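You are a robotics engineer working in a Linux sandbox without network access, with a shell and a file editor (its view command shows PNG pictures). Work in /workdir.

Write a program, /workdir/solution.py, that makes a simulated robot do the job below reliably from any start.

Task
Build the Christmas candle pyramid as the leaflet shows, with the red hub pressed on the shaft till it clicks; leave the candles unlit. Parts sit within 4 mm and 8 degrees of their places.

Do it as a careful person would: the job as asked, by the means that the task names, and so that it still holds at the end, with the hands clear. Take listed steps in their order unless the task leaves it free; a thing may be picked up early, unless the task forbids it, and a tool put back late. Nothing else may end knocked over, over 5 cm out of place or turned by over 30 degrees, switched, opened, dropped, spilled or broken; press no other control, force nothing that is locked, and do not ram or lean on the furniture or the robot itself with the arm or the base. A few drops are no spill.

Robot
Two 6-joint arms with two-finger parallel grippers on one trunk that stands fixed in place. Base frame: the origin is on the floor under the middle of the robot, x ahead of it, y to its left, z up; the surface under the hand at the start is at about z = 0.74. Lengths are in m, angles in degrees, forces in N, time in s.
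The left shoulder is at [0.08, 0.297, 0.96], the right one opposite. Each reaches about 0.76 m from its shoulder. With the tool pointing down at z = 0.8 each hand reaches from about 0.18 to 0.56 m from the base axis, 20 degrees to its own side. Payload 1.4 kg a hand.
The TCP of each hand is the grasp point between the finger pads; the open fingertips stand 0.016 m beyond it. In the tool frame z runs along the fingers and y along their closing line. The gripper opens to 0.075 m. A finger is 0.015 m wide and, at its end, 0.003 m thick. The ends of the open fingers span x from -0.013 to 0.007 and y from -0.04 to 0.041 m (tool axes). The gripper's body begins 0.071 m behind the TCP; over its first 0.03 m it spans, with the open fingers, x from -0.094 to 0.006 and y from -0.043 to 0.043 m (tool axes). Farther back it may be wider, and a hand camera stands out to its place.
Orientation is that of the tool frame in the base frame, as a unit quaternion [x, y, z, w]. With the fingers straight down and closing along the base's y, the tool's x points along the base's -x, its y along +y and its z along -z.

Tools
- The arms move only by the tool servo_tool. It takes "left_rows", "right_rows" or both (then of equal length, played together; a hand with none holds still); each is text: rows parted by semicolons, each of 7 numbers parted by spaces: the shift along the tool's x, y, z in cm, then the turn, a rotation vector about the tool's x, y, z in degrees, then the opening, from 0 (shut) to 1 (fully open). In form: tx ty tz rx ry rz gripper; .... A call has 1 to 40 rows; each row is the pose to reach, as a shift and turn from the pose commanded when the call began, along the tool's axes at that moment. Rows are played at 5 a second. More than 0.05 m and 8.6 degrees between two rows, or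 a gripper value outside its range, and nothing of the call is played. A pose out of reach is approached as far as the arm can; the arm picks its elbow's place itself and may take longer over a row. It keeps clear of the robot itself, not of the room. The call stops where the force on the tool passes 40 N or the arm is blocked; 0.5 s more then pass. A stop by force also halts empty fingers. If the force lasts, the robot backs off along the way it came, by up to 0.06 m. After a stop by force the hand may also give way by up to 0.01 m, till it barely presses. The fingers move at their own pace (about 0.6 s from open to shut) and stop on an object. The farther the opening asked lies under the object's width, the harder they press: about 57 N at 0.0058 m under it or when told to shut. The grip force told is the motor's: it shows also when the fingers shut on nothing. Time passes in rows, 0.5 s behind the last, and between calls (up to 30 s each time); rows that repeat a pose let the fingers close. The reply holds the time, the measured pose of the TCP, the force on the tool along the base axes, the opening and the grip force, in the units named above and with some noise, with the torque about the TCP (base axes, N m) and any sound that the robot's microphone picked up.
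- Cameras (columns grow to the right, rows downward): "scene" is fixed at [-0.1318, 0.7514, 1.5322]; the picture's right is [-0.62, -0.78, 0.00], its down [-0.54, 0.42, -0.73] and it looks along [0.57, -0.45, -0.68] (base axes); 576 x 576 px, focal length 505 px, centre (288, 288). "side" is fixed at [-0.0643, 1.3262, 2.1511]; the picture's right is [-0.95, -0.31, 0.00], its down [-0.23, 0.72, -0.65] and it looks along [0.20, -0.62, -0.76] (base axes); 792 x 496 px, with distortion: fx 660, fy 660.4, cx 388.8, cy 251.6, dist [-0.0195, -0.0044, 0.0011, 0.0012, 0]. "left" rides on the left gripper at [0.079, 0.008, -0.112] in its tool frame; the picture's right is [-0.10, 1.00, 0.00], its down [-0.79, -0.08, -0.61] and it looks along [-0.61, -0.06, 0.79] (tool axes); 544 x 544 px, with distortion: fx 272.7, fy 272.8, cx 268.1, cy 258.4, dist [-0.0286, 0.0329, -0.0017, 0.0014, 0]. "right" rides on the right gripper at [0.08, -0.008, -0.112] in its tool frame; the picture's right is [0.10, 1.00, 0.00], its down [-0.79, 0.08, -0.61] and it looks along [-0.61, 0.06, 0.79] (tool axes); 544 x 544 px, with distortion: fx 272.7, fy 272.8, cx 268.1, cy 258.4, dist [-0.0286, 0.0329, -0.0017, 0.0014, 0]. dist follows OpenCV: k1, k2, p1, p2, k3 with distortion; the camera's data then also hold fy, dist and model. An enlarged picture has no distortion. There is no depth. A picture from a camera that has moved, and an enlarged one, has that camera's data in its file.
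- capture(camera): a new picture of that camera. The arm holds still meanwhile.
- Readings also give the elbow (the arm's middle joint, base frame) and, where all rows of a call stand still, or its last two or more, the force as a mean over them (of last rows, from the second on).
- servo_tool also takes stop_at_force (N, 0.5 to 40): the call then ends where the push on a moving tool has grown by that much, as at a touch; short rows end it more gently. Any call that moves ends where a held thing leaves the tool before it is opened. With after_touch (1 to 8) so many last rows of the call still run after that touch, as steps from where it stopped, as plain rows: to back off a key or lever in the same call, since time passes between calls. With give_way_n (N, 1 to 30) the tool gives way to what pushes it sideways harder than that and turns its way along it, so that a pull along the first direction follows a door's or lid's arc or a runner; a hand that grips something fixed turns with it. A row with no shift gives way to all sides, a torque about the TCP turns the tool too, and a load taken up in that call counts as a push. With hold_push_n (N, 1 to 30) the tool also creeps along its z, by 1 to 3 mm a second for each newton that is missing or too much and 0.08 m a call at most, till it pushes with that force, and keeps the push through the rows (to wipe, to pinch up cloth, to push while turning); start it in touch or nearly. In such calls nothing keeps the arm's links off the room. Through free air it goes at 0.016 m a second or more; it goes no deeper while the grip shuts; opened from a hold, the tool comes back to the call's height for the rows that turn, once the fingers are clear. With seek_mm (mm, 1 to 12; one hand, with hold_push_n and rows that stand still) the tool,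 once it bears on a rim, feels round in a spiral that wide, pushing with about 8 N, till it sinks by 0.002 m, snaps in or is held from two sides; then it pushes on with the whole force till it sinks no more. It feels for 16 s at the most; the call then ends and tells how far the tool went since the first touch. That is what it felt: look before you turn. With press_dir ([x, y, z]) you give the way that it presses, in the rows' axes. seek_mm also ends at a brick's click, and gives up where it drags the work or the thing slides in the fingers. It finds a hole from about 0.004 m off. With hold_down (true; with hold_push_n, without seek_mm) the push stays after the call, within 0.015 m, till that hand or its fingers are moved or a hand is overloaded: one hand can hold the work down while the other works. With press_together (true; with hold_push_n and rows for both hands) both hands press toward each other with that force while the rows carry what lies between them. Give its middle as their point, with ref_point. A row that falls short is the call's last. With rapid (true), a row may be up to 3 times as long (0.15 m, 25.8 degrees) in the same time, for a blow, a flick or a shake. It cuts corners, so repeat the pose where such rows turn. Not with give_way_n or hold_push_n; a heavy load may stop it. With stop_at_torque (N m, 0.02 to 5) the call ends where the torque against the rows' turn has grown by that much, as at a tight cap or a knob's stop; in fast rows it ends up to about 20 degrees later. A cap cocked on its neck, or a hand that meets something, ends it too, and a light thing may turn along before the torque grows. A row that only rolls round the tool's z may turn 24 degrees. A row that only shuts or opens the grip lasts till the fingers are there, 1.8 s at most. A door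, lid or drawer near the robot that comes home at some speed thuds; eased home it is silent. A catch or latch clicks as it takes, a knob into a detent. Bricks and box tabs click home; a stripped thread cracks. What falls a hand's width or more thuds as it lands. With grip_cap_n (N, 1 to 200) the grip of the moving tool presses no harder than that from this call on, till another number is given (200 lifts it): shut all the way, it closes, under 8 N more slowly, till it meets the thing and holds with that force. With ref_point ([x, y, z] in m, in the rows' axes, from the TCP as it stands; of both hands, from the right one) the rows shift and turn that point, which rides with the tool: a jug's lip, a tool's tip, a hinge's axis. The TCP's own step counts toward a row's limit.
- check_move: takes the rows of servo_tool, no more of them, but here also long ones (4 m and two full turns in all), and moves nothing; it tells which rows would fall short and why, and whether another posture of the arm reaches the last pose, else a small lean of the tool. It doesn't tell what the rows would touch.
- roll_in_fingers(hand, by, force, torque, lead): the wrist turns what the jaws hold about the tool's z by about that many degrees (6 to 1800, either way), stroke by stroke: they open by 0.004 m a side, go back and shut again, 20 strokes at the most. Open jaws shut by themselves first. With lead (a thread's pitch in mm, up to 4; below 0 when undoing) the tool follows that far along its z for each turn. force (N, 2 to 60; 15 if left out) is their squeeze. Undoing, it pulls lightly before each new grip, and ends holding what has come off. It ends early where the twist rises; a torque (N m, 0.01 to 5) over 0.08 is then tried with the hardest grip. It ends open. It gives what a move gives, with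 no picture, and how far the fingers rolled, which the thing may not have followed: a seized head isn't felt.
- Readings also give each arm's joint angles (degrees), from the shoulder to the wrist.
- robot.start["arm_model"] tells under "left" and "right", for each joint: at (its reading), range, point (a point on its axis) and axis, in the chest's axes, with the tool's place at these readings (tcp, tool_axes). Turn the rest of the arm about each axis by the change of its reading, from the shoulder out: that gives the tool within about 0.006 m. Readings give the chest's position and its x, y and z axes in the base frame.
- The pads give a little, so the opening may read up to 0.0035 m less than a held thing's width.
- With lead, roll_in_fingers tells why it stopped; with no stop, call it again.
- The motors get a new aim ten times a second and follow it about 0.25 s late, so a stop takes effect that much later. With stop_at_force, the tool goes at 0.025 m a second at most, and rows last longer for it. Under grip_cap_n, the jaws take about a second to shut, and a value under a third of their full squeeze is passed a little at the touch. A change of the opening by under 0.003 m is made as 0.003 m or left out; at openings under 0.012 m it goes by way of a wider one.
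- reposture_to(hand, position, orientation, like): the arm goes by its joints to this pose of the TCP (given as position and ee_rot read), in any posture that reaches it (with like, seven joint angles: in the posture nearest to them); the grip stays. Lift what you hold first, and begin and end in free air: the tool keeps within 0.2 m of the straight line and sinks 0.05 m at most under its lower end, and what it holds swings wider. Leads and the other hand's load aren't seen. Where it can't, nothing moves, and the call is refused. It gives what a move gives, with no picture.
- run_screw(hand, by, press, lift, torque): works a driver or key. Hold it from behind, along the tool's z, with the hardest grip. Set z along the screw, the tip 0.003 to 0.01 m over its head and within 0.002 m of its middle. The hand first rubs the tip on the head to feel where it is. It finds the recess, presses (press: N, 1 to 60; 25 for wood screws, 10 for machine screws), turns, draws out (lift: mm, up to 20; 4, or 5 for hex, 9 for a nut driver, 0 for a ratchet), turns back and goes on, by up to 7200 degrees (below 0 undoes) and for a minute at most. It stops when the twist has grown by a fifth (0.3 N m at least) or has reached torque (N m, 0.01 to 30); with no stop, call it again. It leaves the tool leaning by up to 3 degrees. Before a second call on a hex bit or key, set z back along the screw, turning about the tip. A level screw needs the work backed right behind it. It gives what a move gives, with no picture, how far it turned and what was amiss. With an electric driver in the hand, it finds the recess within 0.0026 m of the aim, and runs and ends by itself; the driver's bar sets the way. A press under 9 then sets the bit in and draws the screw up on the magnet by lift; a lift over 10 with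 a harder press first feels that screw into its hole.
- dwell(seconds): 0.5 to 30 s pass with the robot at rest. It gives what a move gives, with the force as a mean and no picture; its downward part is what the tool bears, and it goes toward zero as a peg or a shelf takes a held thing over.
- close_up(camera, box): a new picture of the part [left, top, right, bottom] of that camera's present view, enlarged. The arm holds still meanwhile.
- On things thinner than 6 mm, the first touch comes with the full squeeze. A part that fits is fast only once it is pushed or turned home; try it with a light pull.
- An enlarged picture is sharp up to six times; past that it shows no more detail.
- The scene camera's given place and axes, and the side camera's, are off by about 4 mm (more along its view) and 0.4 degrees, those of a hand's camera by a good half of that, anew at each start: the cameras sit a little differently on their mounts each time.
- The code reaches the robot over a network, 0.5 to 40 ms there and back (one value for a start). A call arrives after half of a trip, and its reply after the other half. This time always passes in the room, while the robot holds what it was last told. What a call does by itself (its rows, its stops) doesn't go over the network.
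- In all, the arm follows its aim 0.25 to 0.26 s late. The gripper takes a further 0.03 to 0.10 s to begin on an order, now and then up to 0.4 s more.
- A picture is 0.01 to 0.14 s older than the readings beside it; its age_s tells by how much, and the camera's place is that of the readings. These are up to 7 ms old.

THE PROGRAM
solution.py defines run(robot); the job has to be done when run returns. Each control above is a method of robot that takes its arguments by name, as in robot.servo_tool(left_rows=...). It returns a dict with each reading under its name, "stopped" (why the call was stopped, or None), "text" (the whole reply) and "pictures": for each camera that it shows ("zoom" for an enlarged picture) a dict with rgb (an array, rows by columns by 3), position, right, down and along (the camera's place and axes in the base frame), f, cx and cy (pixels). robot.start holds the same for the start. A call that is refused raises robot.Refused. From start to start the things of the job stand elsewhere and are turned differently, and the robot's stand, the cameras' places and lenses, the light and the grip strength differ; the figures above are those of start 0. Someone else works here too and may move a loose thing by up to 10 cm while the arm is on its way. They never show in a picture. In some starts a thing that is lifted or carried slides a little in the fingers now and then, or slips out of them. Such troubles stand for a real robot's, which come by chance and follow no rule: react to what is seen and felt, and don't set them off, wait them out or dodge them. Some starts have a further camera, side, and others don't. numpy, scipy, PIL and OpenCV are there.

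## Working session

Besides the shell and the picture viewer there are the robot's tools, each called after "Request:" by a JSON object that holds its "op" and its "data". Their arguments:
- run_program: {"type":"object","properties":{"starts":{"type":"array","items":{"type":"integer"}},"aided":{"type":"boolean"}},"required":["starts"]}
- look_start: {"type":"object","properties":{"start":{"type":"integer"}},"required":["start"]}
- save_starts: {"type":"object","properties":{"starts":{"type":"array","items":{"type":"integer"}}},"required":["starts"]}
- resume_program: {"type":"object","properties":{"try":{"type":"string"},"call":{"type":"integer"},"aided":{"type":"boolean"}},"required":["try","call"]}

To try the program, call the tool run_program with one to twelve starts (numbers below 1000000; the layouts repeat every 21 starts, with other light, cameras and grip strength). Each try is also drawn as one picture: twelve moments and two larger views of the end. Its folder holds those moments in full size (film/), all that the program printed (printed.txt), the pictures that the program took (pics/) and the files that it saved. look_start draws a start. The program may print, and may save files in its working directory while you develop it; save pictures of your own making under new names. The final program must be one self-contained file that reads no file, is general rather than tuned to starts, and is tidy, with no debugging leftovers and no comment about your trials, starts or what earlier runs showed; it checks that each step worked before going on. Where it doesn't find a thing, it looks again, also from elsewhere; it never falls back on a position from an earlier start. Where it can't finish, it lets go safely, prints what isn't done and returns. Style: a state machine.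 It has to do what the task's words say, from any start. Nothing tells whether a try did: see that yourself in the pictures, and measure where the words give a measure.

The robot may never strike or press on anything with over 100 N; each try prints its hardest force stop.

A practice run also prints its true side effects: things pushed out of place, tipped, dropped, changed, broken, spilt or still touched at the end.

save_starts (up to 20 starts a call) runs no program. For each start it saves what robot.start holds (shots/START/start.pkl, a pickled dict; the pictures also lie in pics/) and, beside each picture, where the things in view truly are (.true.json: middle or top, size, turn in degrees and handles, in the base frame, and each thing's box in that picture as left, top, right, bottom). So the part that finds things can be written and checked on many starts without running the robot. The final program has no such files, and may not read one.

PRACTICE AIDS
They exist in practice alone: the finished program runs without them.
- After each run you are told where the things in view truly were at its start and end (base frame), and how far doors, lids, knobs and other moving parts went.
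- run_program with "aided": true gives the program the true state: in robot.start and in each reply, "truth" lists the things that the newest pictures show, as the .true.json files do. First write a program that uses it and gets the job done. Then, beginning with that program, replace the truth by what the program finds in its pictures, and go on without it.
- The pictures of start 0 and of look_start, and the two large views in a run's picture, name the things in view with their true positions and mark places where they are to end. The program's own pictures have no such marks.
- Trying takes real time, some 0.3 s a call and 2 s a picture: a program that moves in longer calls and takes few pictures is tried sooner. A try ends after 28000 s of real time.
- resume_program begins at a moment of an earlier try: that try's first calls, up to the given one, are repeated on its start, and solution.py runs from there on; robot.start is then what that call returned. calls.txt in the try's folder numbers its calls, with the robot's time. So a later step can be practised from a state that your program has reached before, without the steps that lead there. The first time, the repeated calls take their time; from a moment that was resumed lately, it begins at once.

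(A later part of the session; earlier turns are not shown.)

```bash
cd /workdir && cat src/j_hands.py
```

```text
# ---------------------------------------------------------------------------------------------
# Handling: each step is aimed and checked through the hands' cameras.
# ---------------------------------------------------------------------------------------------

HOVER = 5 * MM
STUCK = 11.5


class Lost(Exception):
    """A thing is not where it was believed to be."""

    def __init__(self, thing):
        super().__init__('the %s is not where it was' % thing.kind.name)
        self.thing = thing


def resting(scale):
    """How a thing may slide and turn on what it lies on."""
    return spread(vec(1, 1, 0.2) * scale, vec(0.15, 0.15, 1) * scale)


def in_hand(thing, scale):
    """How a thing may shift and swing between the pads, in the tool's axes."""
    lever = np.eye(6)
    lever[:3, 3:] = np.cross(thing.local[:3, 3], np.eye(3))
    return lever @ spread(vec(2, 0.5, 2) * scale, vec(1.5, 4, 1.5) * scale) @ lever.T


def play(thing, scale):
    """How a thing may have moved, and each of the parts that carry it."""
    noises = {}
    for part in thing.chain():
        if isinstance(part, Thing):
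            if part.parent is None:
                noises[part] = resting(scale) if part.kind.holds else spread(vec(1, 1, 0) * scale, vec(0, 0, 0.6) * scale)
            elif isinstance(part.parent, Thing):
                noises[part] = spread(vec(0.3, 0.3, 0.15) * scale, vec(0.6, 0.6, 0 if part.fast else 4 if part.kind.round else 2) * scale)
            else:
                noises[part] = in_hand(part, scale / 2)
    return noises


def stirred(T, radius, count):
    """Poses on a level spiral out from T, and T again."""
    return [shifted(T, polar(radius * math.sqrt(k / count), k * 1.1)) for k in range(count + 1)] + [T]


class Hands:
    def __init__(self, world):
        self.world = world

    def sight(self, eyes, things, scale, reaches, spot=None, wide=2, least=0.42, content=0.62):
        """Measures things, and what carries them, in enlarged pictures of a spot from each of the eyes and whole
        ones from so many of them. Unless it is content with their support, it searches wider.
        Raises Lost for one that has less than the least. A carrier vouches for what is hidden on or behind it,
        and a round one shows its turn by what it carries."""
        spot = spot or (things[0].middle, things[0].shape.radius * 1.15 + 5 * MM)
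        views = [arm.snap() for arm in eyes[:wide]] + [arm.snap(*spot) for arm in eyes]
        loose = things + [rider for rider in self.world.things if rider.parent in things and rider.parent.kind.round]

        def support(fit, thing):
            share, count = fit.support(thing)
            if count >= 40:
                return share
            return support(fit, thing.parent) if thing.seat else share * (count >= 20) if len(things) == 1 else 1

        def attempt(scale, reaches):
            fit = self.world.match(eyes, views, {part: noise for thing in loose for part, noise in play(thing, scale).items()}, reaches)
            shares = [support(fit, thing) for thing in things]
            return min(shares), things[np.argmin(shares)], fit

        share, weakest, fit = attempt(scale, reaches)
        if share < content:
            wider = attempt(7, (20, 12, 6, *reaches[-2:]))
            if wider[0] > max(share + 0.12, 0.55):
                share, weakest, fit = wider
        if share < least:
            raise Lost(weakest)
        self.world.accept(fit)
        return views

    def face(self, thing, views):
        """Finds out which way the snowman faces, or which side of a paddle is up."""
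        solids = [solid for solid in self.world.solids() if solid is not thing]
        if thing.kind.name == 'snowman':
            thing.facing = respin(thing, thing.facing + spin_scores(thing.T, thing.shape.spots, views, solids + [thing]))
            log('   facing', '%.1f' % thing.facing.max(), '%.1f' % thing.facing[12:-12].max(), 'yaw %.0f' % (yaw_of(thing.T) / DEG))
        elif thing.shape.flat:
            own, twin = twins(Frame(thing.T, None, thing.shape))
            merits = [refine(frame, views, solids, 1, (4, 2, 1.2))[1] for frame in (own, twin)]
            log('   twin', np.array(merits))
            if merits[1] > merits[0] + 1:
                thing.local = thing.local @ inv(thing.T) @ twin.T

    def try_swings(self, thing, views):
        """A stepped outline nearly fits at a wrong swing between the pads, too. Takes another that fits clearly better."""
        start, covariance, results = thing.local, thing.covariance, []
        for swing in (0, -12, 12):
            thing.local = turned(start, ry(swing * DEG), PADS)
            fit = Fit(views, [thing], self.world.solids(), {thing: in_hand(thing, 1)}, (4, 2, 1.2))
            share = fit.support(thing)[0]
            results.append((share, thing.local, fit.spread(thing)) if swing else (max(share + 0.07, 0.6), start, covariance))
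        _, thing.local, thing.covariance = max(results, key=operator.itemgetter(0))
        if thing.local is not start: log('   swung', [round(r[0], 2) for r in results], gap(start, thing.local) / vec(MM, MM, MM, DEG, DEG, DEG))  # dev

    def study(self, thing):
        """Looks at the snowman from one side after another till it is clear which way it faces."""
        for k in range(4):
            if thing.facing[0] - max(thing.facing[12:-12].max(), 0) > 4:
                break
            toward = -thing.T[:3, 0] - 0.5 * EZ + self.world.rng.normal(0, 0.2 * k, 3)
            self.face(thing, self.sight([self.world.go_to_see(thing, toward)], [thing], 1, (8, 4, 2, 1.2)))

    def examine(self, thing):
        """Whether a close look, from one side or another, shows a thing about where it is believed to be."""
        inward = unit(thing.chain()[-1].middle - thing.middle + 5 * MM * EX) * (1, 1, 0)
        for k in range(4):
            with contextlib.suppress(Lost, NoWay):
                arm = self.world.go_to_see(thing, inward + vec(0.5, 0, -0.8) + self.world.rng.normal(0, 0.3 * k, 3))
                self.face(thing, self.sight([arm], [thing], 2, (7, 4, 2, 1.2), least=0.5))
                if thing.kind.name == 'snowman':
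                    self.study(thing)
                return True
        return False

    def close_on(self, thing, grip):
        """Goes to just behind the grip's pose, aims, goes in and shuts the fingers.
        Where there is little room, or a finger lands on something, it aims again from close by."""
        arm, near = grip.arm, 12 * MM
        self.world.travel(arm, arm.angles(thing.T @ grip.G @ pose((0, 0, -BACK_OFF)))[0], grip.opening)
        self.sight([arm], [thing], 2, (9, 5, 2.5, 1.2))
        arm.glide(thing.T @ grip.G @ pose((0, 0, -near)), 10 * MM)
        back, landings = near * (not thing.kind.holds or grip.opening < grip.width + TAKE_GAP - MM), 0
        for patience in itertools.count():
            if patience > 10 or landings > 2:
                raise Blocked('the fingers do not get round the %s' % thing.kind.name)
            goal = grip.G @ pose((0, 0, -back))
            arm.hover(thing.T @ goal)
            self.sight([arm], [thing], 0.5, (4, 2, 1.2), least=0.12)
            miss = gap(arm.hand.T, thing.T @ goal)[:3] @ arm.hand.T[:3, :3]
            log('   grasp', 'near' if back else 'miss', miss * 1000, arm.force)
            aimed = (np.abs(miss) < vec(2.2, 1.5, 2.2) * MM * (1 + patience / 6)).all()
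            landed = miss[2] > 4 * MM and not back
            if aimed and not back:
                break
            if aimed or landed:
                back, arm.droop, landings = near - back, arm.droop * aimed, landings + landed
        arm.set_grip(0)
        log('   width', arm.width * 1000, grip.width * 1000)
        if not -5 * MM < arm.width - grip.width < 6 * MM:
            arm.set_grip(grip.opening)
            raise Lost(thing)

    def hold(self, arm, thing):
        thing.attach(arm.hand, spread(0.5, 0.5))
        thing.local = inv(thing.kind.squared(inv(thing.local), arm.width))
        arm.held, thing.seat, thing.facing = thing, None, thing.facing * 0.6

    def open(self, arm):
        arm.held = None
        arm.set_grip(arm.width + LEAVE_GAP + 2 * MM)

    def ways_out(self, arm):
        """Poses a little way off, the freest first."""
        T = arm.hand.T
        ways = unit(vec(*filter(any, itertools.product((-1, 0, 1), repeat=3)))) @ T[:3, :3].T
        poses = shifted(T, ways * np.linspace(0.25, 1, 4)[:, None, None] * BACK_OFF)
        q, room = arm.angles(poses)
        clear = self.world.space(arm).clearance(q, arm.width, arm.load()).reshape(room.shape)
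        merit = 2 * clear.min(0) + clear[-1] + 10 * MM * ways @ (EZ if arm.held else -T[:3, 2]) + np.minimum(room[-1], 0)
        return poses[-1, np.argsort(-merit)[:5]]

    def withdraw(self, arm, T, speed):
        """Goes to a pose or, if that is out of reach, some other way into the open."""
        try:
            arm.glide(T, speed)
        except (NoWay, Short) as trouble:
            log('   withdraw', repr(trouble))
            for T in self.ways_out(arm):
                with contextlib.suppress(NoWay, Short):
                    arm.glide(T, speed)
                    return arm.settle()
            raise

    def back_off(self, arm):
        self.withdraw(arm, arm.hand.T @ pose((0, 0, -BACK_OFF)), 8 * MM)

    def lift(self, arm):
        """Raises the hand till what it holds is clear of all else."""
        T = shifted(arm.hand.T, np.outer((25, 35, 45, 55, 65), EZ) * MM)
        q, room = arm.angles(T)
        clear = self.world.space(arm).clearance(q, arm.width, arm.load())
        self.withdraw(arm, T[np.argmax((room > 0) & (clear > 2 * MM))], 6 * MM)

    def glance(self, arm):
        """Measures the held thing with the hand's own camera. The fingers may hide too much of any but a paddle."""
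        if arm.width < 2 * MM:
            raise Lost(arm.held)
        try:
            self.face(arm.held, self.sight([arm], [arm.held], 2, (7, 4, 2, 1.2), least=0.6))
        except Lost:
            arm.held.covariance = arm.held.covariance + in_hand(arm.held, 1)
            if arm.held.shape.flat:
                raise

    def take(self, thing, grip):
        arm = grip.arm
        self.world.park(self.world.other(arm))
        self.close_on(thing, grip)
        T = arm.hand.T
        self.hold(arm, thing)
        self.lift(arm)
        log('   lifted', arm.force)
        if arm.force[2] < -STUCK:
            arm.glide(T, 4 * MM)
            thing.unseat()
            self.open(arm)
            raise Blocked('the %s is stuck' % thing.kind.name)
        self.glance(arm)

    def hand_over(self, thing, grip, posture):
        world, taker = self.world, grip.arm
        giver = world.other(taker)
        world.park(taker)
        world.travel(giver, posture)
        self.glance(giver)
        self.close_on(thing, grip)
        self.hold(taker, thing)
        self.open(giver)
        self.back_off(giver)
        self.glance(taker)
        world.park(giver)

    def measure(self, eyes, seat, scale, reaches, strain=0.0, wide=1):
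        """How far the held thing is off a seat's axis and above its floor."""
        arm, thing = eyes[0], eyes[0].held
        spot = (seat.T[:3, 3] + EZ * seat.depth + thing.middle) / 2, max(50 * MM, 0.85 * thing.shape.radius)
        arm.strain, sunk = strain, -seat.miss(thing)[2] < seat.depth - 5 * MM
        try:
            views = self.sight(eyes, [thing, seat.carrier], scale, reaches, spot, wide, 0.3, 0.42 if sunk else 0.62)
        finally:
            arm.strain = 0.0
        if wide > 1:
            self.face(thing, views)
        if len(eyes) > 1 and not strain and thing.kind.name in ('tree', 'snowman'):
            self.try_swings(thing, views)
        miss = seat.miss(thing)
        log('   at', (miss[:3] + EZ * seat.depth) * 1000, miss[3:] / DEG, 'short', arm.shortfall() * 1000, arm.force)
        return norm(miss[:2]), -miss[2]

    def insert(self, eyes, seat):
        """Lines the held thing up over a seat, feels for the hole and lowers the thing into it."""
        arm, thing = eyes[0], eyes[0].held

        def over(height):
            return shifted(seat.goal(thing), EZ * height) @ inv(thing.local)

        for attempt in range(8):
            for _ in range(3):
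                arm.hover(over(seat.depth + HOVER))
                if self.measure(eyes, seat, 0.5, (4, 2, 1))[0] < 2.2 * MM:
                    break
            arm.creep([over(seat.depth + MM)] + stirred(over(seat.depth - 3.5 * MM), min(1.5 + attempt / 2, 3) * MM, 6 + 2 * attempt))
            aside, height = self.measure(eyes, seat, 0.6, (4, 2, 1), 0.3)
            stalls = 0
            while height > seat.slack and stalls < 3:
                if height > seat.depth - 1.5 * MM and (aside > 1.1 * MM or stalls):
                    break
                before, push = height, 2 * stalls + 1.5 * (seat.slack < 2 * MM)
                arm.creep(stirred(over(max(height - (4 if stalls else 9) * MM, 0)), MM, 5), push)
                aside, height = self.measure(eyes, seat, 0.7, (5, 2.5, 1.2), push / 6)
                stalls += height > before - 1.5 * MM
            if height <= seat.slack + 1.2 * MM * (stalls > 2):
                return
            arm.creep([shifted(arm.hand.T, EZ * (seat.depth + 2 * HOVER - height))])
        raise Blocked('it does not go in')

    def put(self, arm, seats, T):
        """Brings the held thing through some guides into the last of the seats, where the hand's pose will be T."""
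        world, thing, seat = self.world, arm.held, seats[-1]
        world.park(world.other(arm))
        mouth = seats[0].T[:3, 3] + EZ * seats[0].depth
        world.travel(arm, arm.angles(shifted(T, mouth + EZ * 15 * MM - seat.T[:3, 3]))[0])
        eyes = world.watch(arm, mouth + np.vstack([with_z(ring(12 * MM, 4), z * MM) for z in (2, 20)]), [thing])
        log('   eyes', len(eyes), [unit(mouth - eye.camera.T[:3, 3]) for eye in eyes], norm(mouth - eyes[-1].camera.T[:3, 3]))
        self.measure(eyes, seats[0], 2, (8, 4, 2, 1.2), wide=2)
        if norm(seats[0].miss(thing)[3:]) > 20 * DEG:
            return
        for stage in seats:
            self.insert(eyes, stage)
        arm.creep([arm.hand.T])
        thing.attach(seat.carrier, spread(0.8, 1.5))
        thing.seat, thing.facing = seat, thing.facing * 0.3
        self.open(arm)
        self.back_off(arm)
        self.face(thing, self.sight(eyes, [thing, seat.carrier], 1.5, (5, 2.5, 1.2), content=0.42))
        log('   final', seat.miss(thing) / vec(MM, MM, MM, DEG, DEG, DEG), 'at', thing.local[:3, 3] * 1000)

    def press(self, thing, grip):
        """Presses a thing straight down, harder and harder, till it clicks."""
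        arm = grip.arm
        self.world.park(self.world.other(arm))
        self.close_on(thing, grip)
        T, clicks = arm.hand.T, arm.clicks
        T = shifted(T, EZ * min(thing.seat.miss(thing)[2], 0))
        log('   press', arm.side, 'lead', arm.lead(arm.q, -EZ * 25) / DEG, 'miss', thing.seat.miss(thing)[:3] * 1000)
        for push in np.linspace(0, MOST_PUSH, 11)[1:]:
            clicked = arm.clicks > clicks
            arm.creep([T, T], push)
            log('   push', push, 'defl', (arm.aim() - arm.reading) / DEG, 'force', arm.force, 'short', arm.shortfall() * 1000)
            if clicked or arm.clicks > clicks and arm.force[2] > 28:
                break
        arm.creep([T])
        self.open(arm)
        self.back_off(arm)
        self.sight([arm], [thing], 2, (7, 4, 2, 1.2))
        log('   pressed', thing.seat.miss(thing) / vec(MM, MM, MM, DEG, DEG, DEG), 'at', thing.local[:3, 3] * 1000, 'base', thing.chain()[-1].T[:3, 3] * 1000)

    def steer(self, handle, carrier, grip, turn, shift):
        """Turns and shifts a carrier by a handle: itself or a part that sits on it."""
        arm = grip.arm
        self.world.park(self.world.other(arm))
        self.close_on(handle, grip)
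        start, parent = arm.hand.T, carrier.parent
        shares = np.linspace(0, 1, 2 + int(max(abs(turn) / (5 * DEG), norm(shift) / (5 * MM))))[1:]
        goals, lead = np.array([steering(carrier, turn * share, shift * share) @ start for share in shares]), np.zeros(3)
        try:
            arm.follow(arm.angles(goals)[0], 8 * MM)
            for _ in range(3):
                lag = (goals[-1] - arm.hand.T)[:3, 3] * (1, 1, 0)
                log('   lag', lag * 1000, arm.force)
                if norm(lag) > 5 * MM and norm(lead + lag) < 40 * MM and arm.angles(shifted(goals[-1], lead + lag))[1] > 0:
                    lead = lead + lag
                    arm.glide(shifted(goals[-1], lead), 6 * MM)
            if lead.any():
                arm.creep([arm.hand.T])
        finally:
            motion = arm.hand.T @ inv(start)
            drift = (apply(motion, carrier.T[:3, 3]) - carrier.T[:3, 3]) * (1, 1, 0)
            T = steering(carrier, yaw_of(motion), drift * (parent is None)) @ carrier.T
            carrier.local = T if parent is None else inv(parent.T) @ T
        log('   steered', yaw_of(motion) / DEG, drift * 1000, arm.force)
        self.open(arm)
        self.back_off(arm)
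        self.sight([arm], [handle], 3, (12, 7, 3.5, 1.5))

    # ----- after a trouble

    def get_free(self, trouble=None):
        """Finds out what the hands still hold. An empty one opens and backs off; then a full one rises."""
        world, stopped = self.world, isinstance(trouble, Stopped)
        reply = world.arms[0].robot.dwell(seconds=1)
        for arm in world.arms:
            arm.take_in(reply)
            arm.droop, arm.command = np.zeros(3), arm.read_pose(reply) if stopped else arm.command
            if arm.held and (arm.width < 2 * MM or '(%s hand): the held thing left' % arm.side in str(trouble)):
                arm.held.lose()
                arm.held = None
        for arm in sorted(world.arms, key=lambda arm: bool(arm.held)):
            if not arm.held and not arm.grip:
                self.open(arm)
            with contextlib.suppress(NoWay, Short):
                if world.space(arm).clearance(arm.q, arm.width, arm.load()) < 6 * MM:
                    self.lift(arm) if arm.held else self.back_off(arm)
            if stopped:
                arm.settle()

    def regain(self, arm):
        """Finds the held thing, however it has slid between the pads. Returns whether it did."""
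        world, thing, pads = self.world, arm.held, arm.hand.T[:3, 3]
        eyes = world.watch(arm, pads + with_z(ring(25 * MM, 4), -20 * MM), [thing])
        views = world.look(eyes, pads - EZ * 0.4 * thing.shape.radius, 1.6 * thing.shape.radius, (9, 5, 2.5))[0]
        frames = [Frame(T, None, thing.shape) for T in slid_poses(thing, views, world.rng)]
        frame, share = best_fit(frames, views, [solid for solid in world.solids() if solid is not thing], 3, (9, 5, 2.5))
        log('   regain', '%.2f' % share, gap(thing.T, frame.T) / vec(MM, MM, MM, DEG, DEG, DEG))
        if share < 0.5:
            return False
        thing.local, thing.covariance, thing.facing = inv(arm.hand.T) @ frame.T, spread(1.5, 2), thing.facing * 0.3
        return True

    def lay_down(self, arm):
        world, thing = self.world, arm.held
        world.park(world.other(arm))
        T = resting_pose(world, arm)
        world.travel(arm, arm.angles(shifted(T, EZ * 20 * MM))[0])
        arm.glide(T, 4 * MM)
        thing.unseat()
        self.open(arm)
        self.back_off(arm)
```

```bash
cd /workdir && cat src/f_arm.py src/g_plan.py
```

```text
# ---------------------------------------------------------------------------------------------
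# An arm. Its readings are off by some millimetres and degrees, so a Kalman filter learns from
# the hand camera where it stands, and each joint's offset, sag and play.
# ---------------------------------------------------------------------------------------------

FULL_OPENING = 75 * MM
KIT_GUESS = vec(0.53, 0.11, 0.749)
STAND, OFFSET, SAG, PLAY, STRAY, DRIFT = (slice(a, b) for a, b in
                                          ((0, 6), (6, 12), (12, 18), (18, 24), (24, 30), (30, 33)))
ARM_DOUBT = np.concatenate([vec(20, 20, 6) * MM, vec(0.6, 0.8, 2.5) * DEG, vec(0.5, 1.5, 1.5, 2.5, 2.5, 2.5) * DEG,
                            vec(0, 0.15, 0.2, 0.8, 1.0, 0.5) * DEG, vec(0.07, 0.02, 0.02, 0.04, 0.06, 0.06) * DEG,
                            vec(0.06, 0.05, 0.08, 0.12, 0.15, 0.15) * DEG, vec(0.6, 0.6, 0.6) * MM])
SLACK = vec(0.13, 0.1, 0.1, 0.1, 0.1, 0.1) * DEG
STIFFNESS = vec(120, 120, 120, 11, 11, 11)
FRICTION_LAG = vec(0.03, 0.03, 0.1, 0.25, 0.18, 0.18) * DEG
LINK_RADII = vec(42, 45, 48, 42, 40, 40, 40, 46, 41) * MM
LINK_MARGINS = vec(9, 9, 15, 24, 24, 22, 15, 8, 8) * MM


class Blocked(Exception):
    """A move ended before its goal."""


class Stopped(Blocked):
    """The robot has ended a move, and has given both arms new aims that it doesn't tell."""


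class Short(Stopped):
    """The robot has found a pose out of its reach."""


class NoWay(Blocked):
    """A move was not begun, as it would not have been safe."""


def link_balls(root, q):
    """Centres of the balls of LINK_RADII that cover the arm from its shoulder to its wrist."""
    points, axes, _ = arm_frames(root, q)
    shoulder, elbow, knuckle, wrist = (points[..., k, :] for k in (1, 2, 3, 4))
    fore = rz(q[..., 0]) @ ry(q[..., 1] + q[..., 2])
    return np.stack([(shoulder + elbow) / 2, (shoulder + 3 * elbow) / 4, elbow]
                    + [elbow + fore @ (FOREARM * (share, 0, 0.95)) for share in (0.2, 0.4, 0.6, 0.8)]
                    + [knuckle, wrist + axes[..., 4, :] * 0.068], -2)


class Arm:
    """news is the latest of the robot's replies. The place that it gives for the camera differs from
    that of the TCP by a warp of some millimetres; the first is nearer the truth, but rows go by the second.
    Each time that the robot finds it too near the other arm, its shyness grows."""

    def __init__(self, robot, side, news):
        self.robot, self.side, self.news, self.warp = robot, side, news, np.zeros(3)
        self.root = vec(0.06, 0.3 if side == 'left' else -0.3, 0.96)
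        self.anchor = pose(self.root - KIT_GUESS)
        self.state, self.covariance = np.zeros(len(ARM_DOUBT)), np.diag(ARM_DOUBT ** 2)
        self.state[PLAY][0] = SLACK[0]
        self.command = self.read_pose(robot.start)
        self.reading = arm_angles(self.root, self.command)[0]
        self.play, self.shyness = np.zeros(6), 0.0
        self.mount = inv(self.command) @ camera_pose(robot.start['pictures'][side])
        self.lens = robot.start['pictures'][side]
        self.hand = Frame(pose(), None, palm_shape())
        self.camera = Frame(self.mount, self.hand)
        self.stalk = Frame(pose(self.mount[:3, 3]), self.hand, camera_shape())
        self.fingers = [Frame(pose(), self.hand, finger_shape(sign)) for sign in (1, -1)]
        for frame in self.solids():
            frame.blur = 1.5 * MM
        self.grip, self.held, self.gain, self.strain, self.droop, self.clicks = 1.0, None, None, 0.0, np.zeros(3), 0
        self.take_in(robot.start)

    def solids(self):
        return [self.hand, self.stalk] + self.fingers

    def load(self):
        return self.held and (self.held.shape, self.held.local)

    def read_pose(self, reply):
        return pose(reply[self.side + '_position'], Rotation.from_quat(reply[self.side + '_ee_rot']).as_matrix())

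    # ----- from readings to the world and back

    def footing(self, state=None):
        state = self.state if state is None else state
        return shifted(nudged(self.anchor, state[STAND]), state[DRIFT])

    @property
    def stand(self):
        """The robot's base frame."""
        return self.footing() @ pose(-self.root)

    def errors(self, q, play, state):
        points, axes, T = arm_frames(np.zeros(3), q)
        weights = ((points[..., 2, :], 4, 1), (points[..., 3, :], 7, 2), (apply(T, (-0.035, 0, -0.11)), 9, 5))
        torque = sum((np.cross(at[..., None, :] - points, -EZ * weight) * axes).sum(-1) * (np.arange(6) <= last)
                     for at, weight, last in weights)
        return state[OFFSET] + state[STRAY] + state[SAG] * torque - state[PLAY] * play

    def true_pose(self, state):
        q = self.reading + self.errors(self.reading, self.play, state)
        return self.footing(state) @ arm_frames(np.zeros(3), q)[2]

    def angles(self, T):
        """The true joint angles for hand poses, and the room that is left to the joints' limits."""
        q, room = arm_angles(np.zeros(3), inv(self.footing()) @ T)
        told = q - self.state[OFFSET]
        return q, np.minimum(room, np.minimum(told - JOINT_LOW, JOINT_HIGH - told).min(-1))

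    def pose_at(self, q):
        return self.footing() @ arm_frames(np.zeros(3), q)[2]

    def balls_at(self, q):
        return apply(self.footing(), link_balls(np.zeros(3), q))

    @property
    def q(self):
        return self.angles(self.hand.T)[0]

    def moved_to(self, reading):
        step = reading - self.reading
        self.reading, self.play = reading, np.clip(self.play + step / SLACK, -1, 1)
        keep = np.ones(len(self.state))
        keep[STRAY] = np.exp(-np.abs(step) / (4 * DEG) - norm(step) / (40 * DEG))
        keep[DRIFT] = math.exp(-norm(step) / (25 * DEG))
        self.state = self.state * keep
        self.covariance = self.covariance * np.outer(keep, keep) + np.diag((1 - keep ** 2) * ARM_DOUBT ** 2)
        self.hand.local = self.true_pose(self.state)

    def take_in(self, reply):
        self.news.update(reply)
        self.moved_to(arm_angles(self.root - self.warp, self.read_pose(reply))[0])
        self.width = reply[self.side + '_gripper_width']
        self.force = self.stand[:3, :3] @ reply[self.side + '_contact_force']
        for finger, sign in zip(self.fingers, (1, -1)):
            finger.local = pose((0, sign * self.width / 2, 0))

    def doubt(self):
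        """The covariance of the hand's pose. Under strain the arm bends by more than it reads."""
        self.expected = self.true_pose(self.state)
        self.slopes = np.column_stack([gap(self.expected, self.true_pose(self.state + step)) / 1e-5
                                       for step in np.eye(len(self.state)) * 1e-5])
        self.before = self.slopes @ self.covariance @ self.slopes.T + spread(0.15, 0.03) + spread(3, 0.6) * self.strain ** 2
        return self.before

    def forget(self):
        """The tray is loose, and a knock may have shifted it."""
        self.covariance[STAND, STAND] += spread((4, 4, 0), (0, 0, 0.6))

    def learn(self, covariance):
        """Takes in a fit that began with doubt() and has left the hand with this covariance."""
        gain = self.covariance @ self.slopes.T @ np.linalg.inv(self.before)
        self.state = self.state + gain @ gap(self.expected, self.hand.local)
        self.covariance = self.covariance - gain @ (self.before - covariance) @ gain.T

    # ----- moving

    def send(self, readings):
        """Plays poses, given as the joint readings that they should bring, in calls of 40 rows."""
        poses = arm_frames(self.root - self.warp, np.array(readings))[2]
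        for first in range(0, len(poses), 40):
            part = poses[first:first + 40]
            steps = inv(self.command) @ part
            rows = np.column_stack([steps[:, :3, 3] * 100, rotvec(steps[:, :3, :3]) / DEG, np.full(len(steps), self.grip)])
            text = ';'.join(' '.join('%.4f' % value for value in row) for row in rows)
            reply = self.robot.servo_tool(**{self.side + '_rows': text})
            self.command = part[-1]
            self.take_in(reply)
            self.clicks += any(sound in str(reply.get('heard')) for sound in ('snap', 'click'))
            if reply.get('heard'): log('   SOUND', reply['heard'])  # dev
            if reply['stopped'] or 'out of reach' in reply['text']:
                self.command = self.read_pose(reply)
                self.shyness += 6 * MM * ('other arm' in reply['text'])
                raise Stopped(reply['stopped']) if reply['stopped'] else Short('the arm has fallen short')

    def settle(self):
        """Gives the arm a known aim: the pose that it reads."""
        reply = self.robot.dwell(seconds=0.5)
        position, orientation, like = (list(map(float, reply[self.side + name])) for name in ('_position', '_ee_rot', '_joint angles'))
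        with contextlib.suppress(self.robot.Refused):
            after = self.robot.reposture_to(hand=self.side, position=position, orientation=orientation, like=like)
            log('   settle', self.side, gap(self.command, self.read_pose(reply)) / vec(MM, MM, MM, DEG, DEG, DEG), gap(self.read_pose(reply), self.read_pose(after)) / vec(MM, MM, MM, DEG, DEG, DEG), after['time_s'] - reply['time_s'], after['stopped'])
            self.command = self.read_pose(reply)
            self.take_in(after)

    def aim(self):
        return arm_angles(self.root - self.warp, self.command)[0]

    def lead(self, q, force):
        """How far the joints have to be told beyond a posture for the hand to push with a force there."""
        points, axes, T = arm_frames(np.zeros(3), q)
        return (axes * np.cross(T[:3, 3] - points, self.footing()[:3, :3].T @ force)).sum(1) / STIFFNESS

    def follow(self, waypoints, speeds, force=np.zeros(3)):
        """Goes through true joint angles, each at its speed in metres a row, leading the friction."""
        readings, last, play = [self.aim()], self.q, self.play
        for q, speed in zip(waypoints, np.broadcast_to(speeds, len(waypoints))):
            play = np.clip(play + (q - last) / SLACK, -1, 1)
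            self.due = q - self.errors(q, play, self.state)
            goal = self.due + FRICTION_LAG * play + self.lead(q, force)
            start, last = readings[-1], q
            for count in range(1, 400):
                stretch = start + (goal - start) * np.linspace(0, 1, count + 1)[:, None]
                poses = arm_frames(self.root, stretch)[2]
                steps = inv(poses[:-1]) @ poses[1:]
                if max(norm(steps[:, :3, 3]).max() / speed, norm(rotvec(steps[:, :3, :3])).max() / (7.5 * DEG)) <= 1:
                    break
            readings += list(stretch[1:])
        self.send(readings[1:])

    def shortfall(self):
        """By its own readings, how far the hand has stopped from where it was last sent."""
        now, due = self.pose_at(np.array([self.reading, self.due]))
        return due[:3, 3] - now[:3, 3]

    def reach(self, poses):
        """Joint angles for poses that lie no nearer to the joints' limits than is safe, or than the present one."""
        q, room = self.angles(np.array(poses))
        if room.min() < min(-0.03, self.angles(self.hand.T)[1] - 0.01):
            raise NoWay('out of reach')
        return q

    def line(self, T):
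        """Joint angles along the straight way to a pose."""
        step = gap(self.hand.T, T)
        count = 1 + int(max(norm(step[:3]) / (20 * MM), norm(step[3:]) / (7 * DEG)))
        return self.reach([nudged(self.hand.T, step * (k + 1) / count) for k in range(count)])

    def glide(self, T, speed):
        self.follow(self.line(T), speed)

    def creep(self, poses, push=0.0):
        """Goes slowly through poses that lie close together, allowing for the droop, and pushes down."""
        self.follow(self.reach(shifted(np.array(poses), self.droop)), 4 * MM, -EZ * push)

    def hover(self, T):
        """Creeps to a pose in free air and learns how far the soft joints let the hand droop there."""
        for _ in range(3):
            self.creep(self.pose_at(self.line(T)))
            miss = self.shortfall() - self.droop
            log('      hover', miss * 1000, 'droop', self.droop * 1000, 'warp', self.warp * 1000)
            self.droop = np.clip(self.droop + 0.4 * miss, -2.5 * MM, 2.5 * MM)
            if not 1.6 * MM < norm(miss * (1, 1, 0.6)) < 6 * MM:
                break

        self.grip = float(np.clip(opening / FULL_OPENING, 0, 1))
        self.send([self.aim()] * 2)

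    # ----- pictures

    def snap(self, spot=None, radius=None):
        """A picture from the hand, or an enlarged one of what lies within radius of a spot."""
        if spot is None:
            picture = self.robot.capture(camera=self.side)['pictures'][self.side]
        else:
            whole = View(self.lens, self.camera)
            pixel, depth = whole.pixels(spot)
            half = int(np.clip(radius * whole.focal[0] / depth, whole.size[0] / 12 + 1, whole.size.min() / 2 - 1))
            left, top = (int(v) for v in np.clip(whole.distorted(pixel) - half, 0, whole.size - 2 * half))
            box = [left, top, left + 2 * half, top + 2 * half]
            picture = self.robot.close_up(camera=self.side, box=box)['pictures']['zoom']
        seen = camera_pose(picture) @ inv(self.mount)
        self.warp = (seen - self.read_pose(self.news))[:3, 3]
        self.moved_to(arm_angles(self.root, seen)[0])
        return View(picture, self.camera, self.gain)


# ---------------------------------------------------------------------------------------------
# Planning: clearance from the room, the kit and the other arm; ways between postures.
# ---------------------------------------------------------------------------------------------

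ROOM = vec(
    ((-212, -380, -99), (130, 380, -1.5)),     # tray, which a fingertip may just touch
    ((-999, -600, -999), (220, 600, -10.5)),   # table, likewise
    ((-310, -999, -99), (400, -570, 999)),     # armoire
    ((-999, 580, -99), (400, 999, 999)),       # left wall
    ((128, -450, 55), (400, 450, 105)),        # ledge under the leaflets
    ((155, -450, 55), (400, 450, 190)),        # leaflets
    ((170, -999, 190), (400, 999, 999)),
    ((30, -520, 497), (400, 520, 999)),        # shelf
    ((-110, 415, -9), (110, 600, 35)),         # cloths
    ((-230, -560, -9), (100, -392, 28))) * MM
RIMS = np.vstack([np.linspace(*ends, 150) for ends in vec(
    ((-212, -380, -1), (-212, 380, -1)), ((-212, -380, -1), (130, -380, -1)), ((-212, 380, -1), (130, 380, -1)),
    ((128, -450, 55), (128, 450, 55)), ((128, -450, 105), (128, 450, 105)), ((155, -450, 190), (155, 450, 190))) * MM])
TRUNK = vec([(-0.4, -0.44, 0.84), (0.185, 0.44, 0.905)],
            [(0, 0.23, 0.9), (0.135, 0.37, 1.03)], [(0, -0.37, 0.9), (0.135, -0.23, 1.03)])


def box_distance(points, boxes):
    """From points (..., 3) to the nearest of some boxes, each given by two corners."""
    nearest = np.full(points.shape[:-1], 1.0)
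    low, high = points.reshape(-1, 3).min(0) - 0.08, points.reshape(-1, 3).max(0) + 0.08
    for start, end in boxes[(boxes[:, 0] < high).all(1) & (boxes[:, 1] > low).all(1)]:
        out = np.maximum(start - points, points - end)
        nearest = np.minimum(nearest, norm(np.maximum(out, 0)) + np.minimum(out.max(-1), 0))
    return nearest


def hand_distance(arm, points, opening):
    """How far points, given in the tool's axes, lie from the fingers; the body counts as 3 mm larger."""
    folded = points.copy()
    folded[..., 1] = np.abs(points[..., 1]) - opening / 2
    body = np.minimum(arm.hand.shape.distance(points), arm.stalk.shape.distance(points - np.float32(arm.stalk.local[:3, 3])))
    return np.minimum(arm.fingers[0].shape.distance(folded), body - 3 * MM)


def hand_points(arm, opening, which, load=None):
    """The skin or the corners of the hand and its load, in the tool's axes."""
    places = [np.zeros(3), arm.stalk.local[:3, 3], EY * opening / 2, -EY * opening / 2]
    points = [getattr(frame.shape, which) + place for frame, place in zip(arm.solids(), places)]
    return np.vstack(points + ([apply(load[1], getattr(load[0], which))] if load else []))


def hull(arm, q, opening, load=None):
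    """The hand's corners, the arm's balls and their radii in some postures, as the robot itself takes them to be."""
    readings = q - arm.errors(q, 0, arm.state)
    return (apply(arm_frames(arm.root, readings)[2], hand_points(arm, opening, 'corners', load)),
            link_balls(arm.root, readings), LINK_RADII + LINK_MARGINS + arm.shyness)


def arms_apart(a, b):
    """The room between two hulls."""
    def between(points, other):
        return (norm(points[..., None, :] - other[1][..., None, :, :]) - other[2]).min(-1)

    return np.min([(between(a[1], b) - a[2]).min(-1), between(a[0], b).min(-1) - 11 * MM, between(b[0], a).min(-1) - 11 * MM], 0)


class Space:
    """What an arm has to keep clear of. The first of the solids is the tray."""

    def __init__(self, arm, solids, other=None):
        self.arm = arm
        self.other = other and hull(other, other.q, other.width)
        solids = list(solids) + (other.solids() if other else [])
        cloud = np.vstack([apply(solid.T, solid.shape.skin) for solid in solids] + [solids[0].shape.edges[:, :3]])
        self.cloud = np.float32(cloud[(cloud[:, 2] > 0.5 * MM) | (box_distance(cloud, ROOM[:1]) > 2 * MM)])
        self.coarse = thinned(self.cloud[self.cloud[:, 2] > 30 * MM], 15 * MM)
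        self.cloud = np.vstack([self.cloud, np.float32(RIMS)])

    def clearance(self, q, opening, load=None):
        """The least gap in each posture, up to FAR. load is a shape and its pose in the hand."""
        q = np.reshape(q, (-1, 6))
        return np.concatenate([self.gaps(q[k:k + 12], opening, load) for k in range(0, len(q), 12)] + [np.zeros(0)])

    def gaps(self, q, opening, load):
        arm = self.arm
        T, balls = arm.pose_at(q), arm.balls_at(q)
        corners = apply(T, hand_points(arm, opening, 'corners', load))
        furniture = box_distance(corners, ROOM).min(1)
        gaps = [furniture, 5 * furniture, (box_distance(balls, ROOM) - LINK_RADII).min(1),
                box_distance(apply(inv(arm.stand), corners), TRUNK).min(1) - 5 * MM,
                (box_distance(apply(inv(arm.stand), balls[:, 5:]), TRUNK) - LINK_RADII[5:]).min(1)]
        if len(self.coarse):
            squares = (balls ** 2).sum(-1)[..., None] - 2 * balls @ self.coarse.T + (self.coarse ** 2).sum(1)
            gaps.append((np.sqrt(np.maximum(squares.min(2), 0)) - LINK_RADII).min(1) - 10 * MM)
        if self.other:
            gaps.append(arms_apart(hull(arm, q, opening, load), self.other))
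        low, high = corners.min((0, 1)) - FAR, corners.max((0, 1)) + FAR
        near = self.cloud[((self.cloud > low) & (self.cloud < high)).all(1)]
        if len(near):
            gaps.append(hand_distance(arm, apply(np.float32(inv(T)), near), opening).min(1))
            if load:
                gaps.append(load[0].distance(apply(np.float32(inv(T @ load[1])), near)).min(1) - 2 * MM)
        return np.minimum(np.min(gaps, 0), FAR - 3 * MM)

    def way(self, start, goal, opening, load=None):
        """Postures that lead from start to goal, found by growing a tree from each; None if there are none.
        The longer the search takes, the less room it asks for."""
        arm, rng, ends = self.arm, np.random.default_rng(0), np.array([start, goal])
        at_ends = np.minimum(self.clearance(ends, opening, load), 14 * MM) - 1.5 * MM

        def marks(q):
            return apply(arm.pose_at(q), vec((0, 0, 0), (0.09, 0, -0.12), (-0.04, 0, -0.2)))

        def apart(a, b):
            return norm(marks(a) - marks(b)).max(-1) + 0.06 * np.abs(a - b).max(-1)

        def advance(a, b, margin):
            """b if the straight way to it is free, or else a posture well short of what is in the way."""
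            q = a + (b - a) * np.linspace(0, 1, 3 + int(apart(a, b) / (12 * MM)))[:, None]
            need = np.minimum(margin, (at_ends + apart(q[:, None], ends) / 8).min(1))
            for k in range(1, len(q), 6):
                tight = self.clearance(q[k:k + 6], opening, load) < need[k:k + 6]
                if tight.any():
                    return q[int((k + tight.argmax() - 1) * 0.7)]
            return b

        def grow(tree, target, margin):
            branch = tree[apart(np.array([branch[-1] for branch in tree]), target).argmin()]
            reached = advance(branch[-1], target, margin)
            if reached is target or apart(reached, branch[-1]) > 10 * MM:
                tree.append(branch + [reached])
                return tree[-1]
            return branch

        def targets(end):
            """Postures around an end and, in turn, ones that are drawn back from the work."""
            yield end
            for size in itertools.cycle((0.04, 0.1, 0.06, 0.15)):
                T = arm.pose_at(end)
                step = (rng.normal(0, 0.5, 3) * (1, 1, 0) + EZ * rng.random() - T[:3, 2] * rng.random()) * size
                near = shifted(T, step)
                q = start + (goal - start) * rng.uniform(-0.1, 1.1) + rng.normal(0, 0.2, 6)
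                q[1:3] += rng.uniform(-1, 0), rng.uniform(-0.4, 0.7)
                yield from (q for q, room in map(arm.angles, (near, arm.pose_at(q)))
                            if room > 0.02 and not (load and arm.pose_at(q)[0, 3] < min(TABLE_EDGE + 60 * MM, T[0, 3])))

        trees, sources = [[[start]], [[goal]]], [targets(start), targets(goal)]
        for k, margin in enumerate(np.repeat(vec(14, 8, 4, 1.5) * MM, (40, 60, 80, 150))):
            own = grow(trees[k % 2], next(sources[k % 2]), margin)
            other = grow(trees[1 - k % 2], own[-1], margin)
            if other[-1] is own[-1]:
                path = (own + other[-2::-1])[::-1 if k % 2 else 1]
                way = [0]
                while way[-1] < len(path) - 1:
                    way.append(next((i for i in range(len(path) - 1, way[-1] + 1, -1)
                                     if advance(path[way[-1]], path[i], max(margin, 8 * MM)) is path[i]), way[-1] + 1))
                return np.array(path)[way[1:]]
        return None
```

```bash
cd /workdir && sed -n 280,399p src/h_world.py; sed -n 1,45p src/i_grips.py
```

```text
        log('   rotor', '%.2f' % best[0], [round(yaw_of(inv(a) @ b) / DEG, 1) for a, b in zip(start, best[1])])

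    def find(self, views, low, high):
        """Looks in a box for the parts that aren't known, first in the tray's holders."""
        hints = [(self.kinds[name], pose(vec(*spot) * MM)) for name in HOLDERS for spot in HOLDERS[name]]
        evidence = Evidence([view for view in views if view.dist is not None], low, high)
        for thing in self.things:
            evidence.explain(thing)
        for kind in self.kinds.values():
            missing = [part for part in self.named(kind.name) if not part.known]
            if missing:
                solids = [thing for thing in self.things if not any(part in thing.chain() for part in missing)]
                guesses = [(1, T) for hint, T in hints if hint is kind] + evidence.guesses(kind.shape, kind.rolls, self.rng)
                for part, frame in zip(missing, detect(kind, len(missing), views, guesses, [self.tray] + solids)):
                    self.adopt(part, frame.T)
                    evidence.explain(part)
                    log('   found', kind.name, '%.2f' % frame.share, part.T[:3, 3] * 1000, 'tilt %.0f yaw %.0f' % (math.acos(min(1, part.T[2, 2])) / DEG, yaw_of(part.T) / DEG))

    def adopt(self, part, T, parent=None):
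        """Of the poses that look alike, takes the one nearest to the last. The base lies flat on the tray."""
        likes = T @ pose(rotation=rz(np.arange(part.shape.symmetry) * 2 * math.pi / part.shape.symmetry))
        T = min(likes, key=lambda like: norm(gap(part.T, like)[3:]))
        part.known, part.parent, part.local = True, None, T
        part.attach(parent, spread(1.5, 1.5))
        if not part.kind.holds:
            part.local, part.covariance = pose(T[:3, 3] * (1, 1, 0), rz(yaw_of(T))), spread((1.5, 1.5, 0.1), (0.05, 0.05, 1))

    # ----- going places

    def travel(self, arm, q, opening=None):
        """Takes the arm, with what it holds, to a posture by a free way."""
        way = self.space(arm).way(arm.q, q, max(arm.width, opening or 0), arm.load())
        if way is None:
            raise NoWay('no free way')
        if opening is not None:
            arm.grip = opening / FULL_OPENING
        arm.droop = np.zeros(3)
        arm.follow([q for q in way for _ in range(2)][:-1], 30 * MM)

    def first_free(self, arm, q, margin, wish=None):
        space = self.space(arm)
        for some in np.array_split(q, 1 + len(q) // 12):
            for posture in some[space.clearance(some, arm.width, arm.load()) > margin]:
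                if wish is None or wish(posture):
                    return posture
        raise NoWay('no free place for the hand')

    def park(self, arm):
        """Takes the arm out of the other's way."""
        side = np.sign(arm.root[1])
        q, room = arm.angles(arm.stand @ pose([(0.24, side * y, z) for z in (1.02, 1.06) for y in (0.38, 0.33, 0.28, 0.24, 0.2)],
                                              tool_axes(0, 8 * DEG)))
        q = q[room > 0]
        q = q[np.minimum(self.space(arm).clearance(q, arm.width, arm.load()), 15 * MM).argmax()]
        if np.abs(q - arm.q).max() > 10 * DEG:
            self.travel(arm, q)

    def outlooks(self, arm, spot, distance):
        """Postures in which the hand's camera sees a spot above the fingers, their sights, spins and costs."""
        bearing = math.atan2(*(spot - arm.footing()[:3, 3])[1::-1])
        headings, leans, spins, stretch = (grid.ravel() for grid in np.meshgrid(
            bearing + np.arange(-60, 61, 20) * DEG, np.arange(-20, 71, 10) * DEG, np.arange(-90, 91, 30) * DEG, (1, 1.25, 1.6)))
        axes = tool_axes(headings, leans, spins)
        sight = axes @ SIGHT
        q, room = arm.angles(pose(spot - sight * distance * stretch[:, None] - axes @ arm.camera.local[:3, 3], axes))
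        cost = stretch + 0.1 * np.abs(q[:, 4]) + 0.02 / np.maximum(room, 1e-3)
        return [column[room > 0.05] for column in (q, sight, spins, cost)]

    def vantage(self, arm, spot, distance, toward=-EZ, spin=0.0, wish=None):
        """A free posture from which the hand's camera sees a spot, looking about that way."""
        q, sight, spins, cost = self.outlooks(arm, spot, distance)
        order = np.argsort(cost + norm(sight - unit(toward)) + 0.2 * np.abs(spins - spin))
        return self.first_free(arm, q[order[:300]], 15 * MM, wish)

    def clear_view(self, arm, points, skip, most):
        """A test of whether less than a share of some points is hidden from the camera in a posture."""
        other = self.other(arm)
        solids, balls = [solid for solid in self.things + other.solids() if solid not in skip], other.balls_at(other.q)

        def test(posture):
            eye = apply(arm.pose_at(posture), arm.camera.local[:3, 3])
            rays = eye + (points - eye) * np.linspace(0, 1, 20)[:, None, None]
            hidden = (norm(rays[..., None, :] - balls) < LINK_RADII).any((0, 2))
            for solid in solids:
                back = inv(solid.T)
                hidden |= solid.shape.hides(apply(back, eye), apply(back, points), 0.5 * MM)
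            return hidden.mean() < most

        return test

    def go_to_see(self, thing, toward):
        """Brings the free hand that can best look that way at a thing there, and returns its arm."""
        spot, distance = thing.middle, max(0.2, 2.6 * thing.shape.radius)

        def cost(arm):
            _, sight, _, costs = self.outlooks(arm, spot, distance)
            return (costs + norm(sight - unit(toward))).min(initial=9)

        arm = min((arm for arm in self.arms if not arm.held), key=cost)
        if not self.other(arm).held:
            self.park(self.other(arm))
        points = (spot + apply(thing.T, thing.shape.corners)) / 2
        try:
            q = self.vantage(arm, spot, distance, toward, wish=self.clear_view(arm, points, [thing], 0.25))
        except NoWay:
            q = self.vantage(arm, spot, distance, toward)
        self.travel(arm, q)
        return arm

    def watch(self, worker, points, skip):
        """Brings the other hand's camera to see some points across the worker's line of sight. Returns the arms that see."""
        arm, spot = self.other(worker), points.mean(0)
        q, sight, spins, cost = self.outlooks(arm, spot, 0.27)
        across = np.abs(sight @ unit(spot - worker.camera.T[:3, 3]))
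        q = q[np.argsort(0.6 * cost + 2 * across ** 2 + np.abs(sight[:, 2] + 0.6) + 0.05 * np.abs(spins))[:400]]
        for most in (0.25, 0.4, 0.7):
            with contextlib.suppress(NoWay):
                self.travel(arm, self.first_free(arm, q, 16 * MM, self.clear_view(arm, points, skip, most)))
                return [worker, arm]
        return [worker]


# ---------------------------------------------------------------------------------------------
# Choosing grips: which hand takes a part how, and whether it has to be handed over on the way.
# Scores are lengths, about the room that a grip leaves; 0 or less means that it won't do.
# ---------------------------------------------------------------------------------------------

BACK_OFF = 35 * MM
TAKE_GAP, LEAVE_GAP = 16 * MM, 9 * MM
GOOD = 4.5 * MM
MOST_PUSH = 30
FINGERS = vec((0, -10, 10), (0, 10, 10), (-15, 0, -25)) * MM
SCORE = operator.attrgetter('score')
Grip = collections.namedtuple('Grip', 'arm G width opening score index')
Route = collections.namedtuple('Route', 'score thing grips posture turn')
NO_ROUTE = Route(0, None, [], None, 0)


def softened(scores):
    """Keeps poor scores in their order and above 0."""
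    return 0.7 * MM * np.logaddexp(0, scores / (0.7 * MM))


def rate(space, T, openings, lift, watch=None, least=1.5 * MM):
    """Scores hand poses by reach and clearance, there, lifted and on the way in. The camera should see watch."""
    arm = space.arm
    q, room = arm.angles(np.array([T, shifted(T, EZ * lift), *(T @ pose((0, 0, -BACK_OFF * share)) for share in (1, 0.25, 0.55))]))
    room, lean = room.min(0), np.arccos(np.clip(-T[:, 2, 2], -1, 1))
    fine = room > 0.04
    if watch is not None:
        seen = apply(inv(T @ arm.camera.local), watch)
        fine &= (np.abs(seen[:, :2]) < 0.8 * seen[:, 2:]).all(1)
    clear = np.where(fine, 9 * MM, least)
    for opening, stage in itertools.product(np.unique(openings[fine]), q):
        i = np.flatnonzero((openings == opening) & (clear > least))
        clear[i] = np.minimum(clear[i], space.clearance(stage[i], opening))
    comfort = 4 * np.minimum(room / 0.25, 1) - 5 * np.maximum(lean - 45 * DEG, 0) - 2 * np.abs(q[0, :, 4]) ** 2
    return np.where(clear > least, softened(clear + comfort * MM), 0)


def both(a, b):
    return np.where(np.minimum(a, b) > 0, np.minimum(a, b) * 0.8 + (a + b) * 0.1, 0)


def less(scores, costs):
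```

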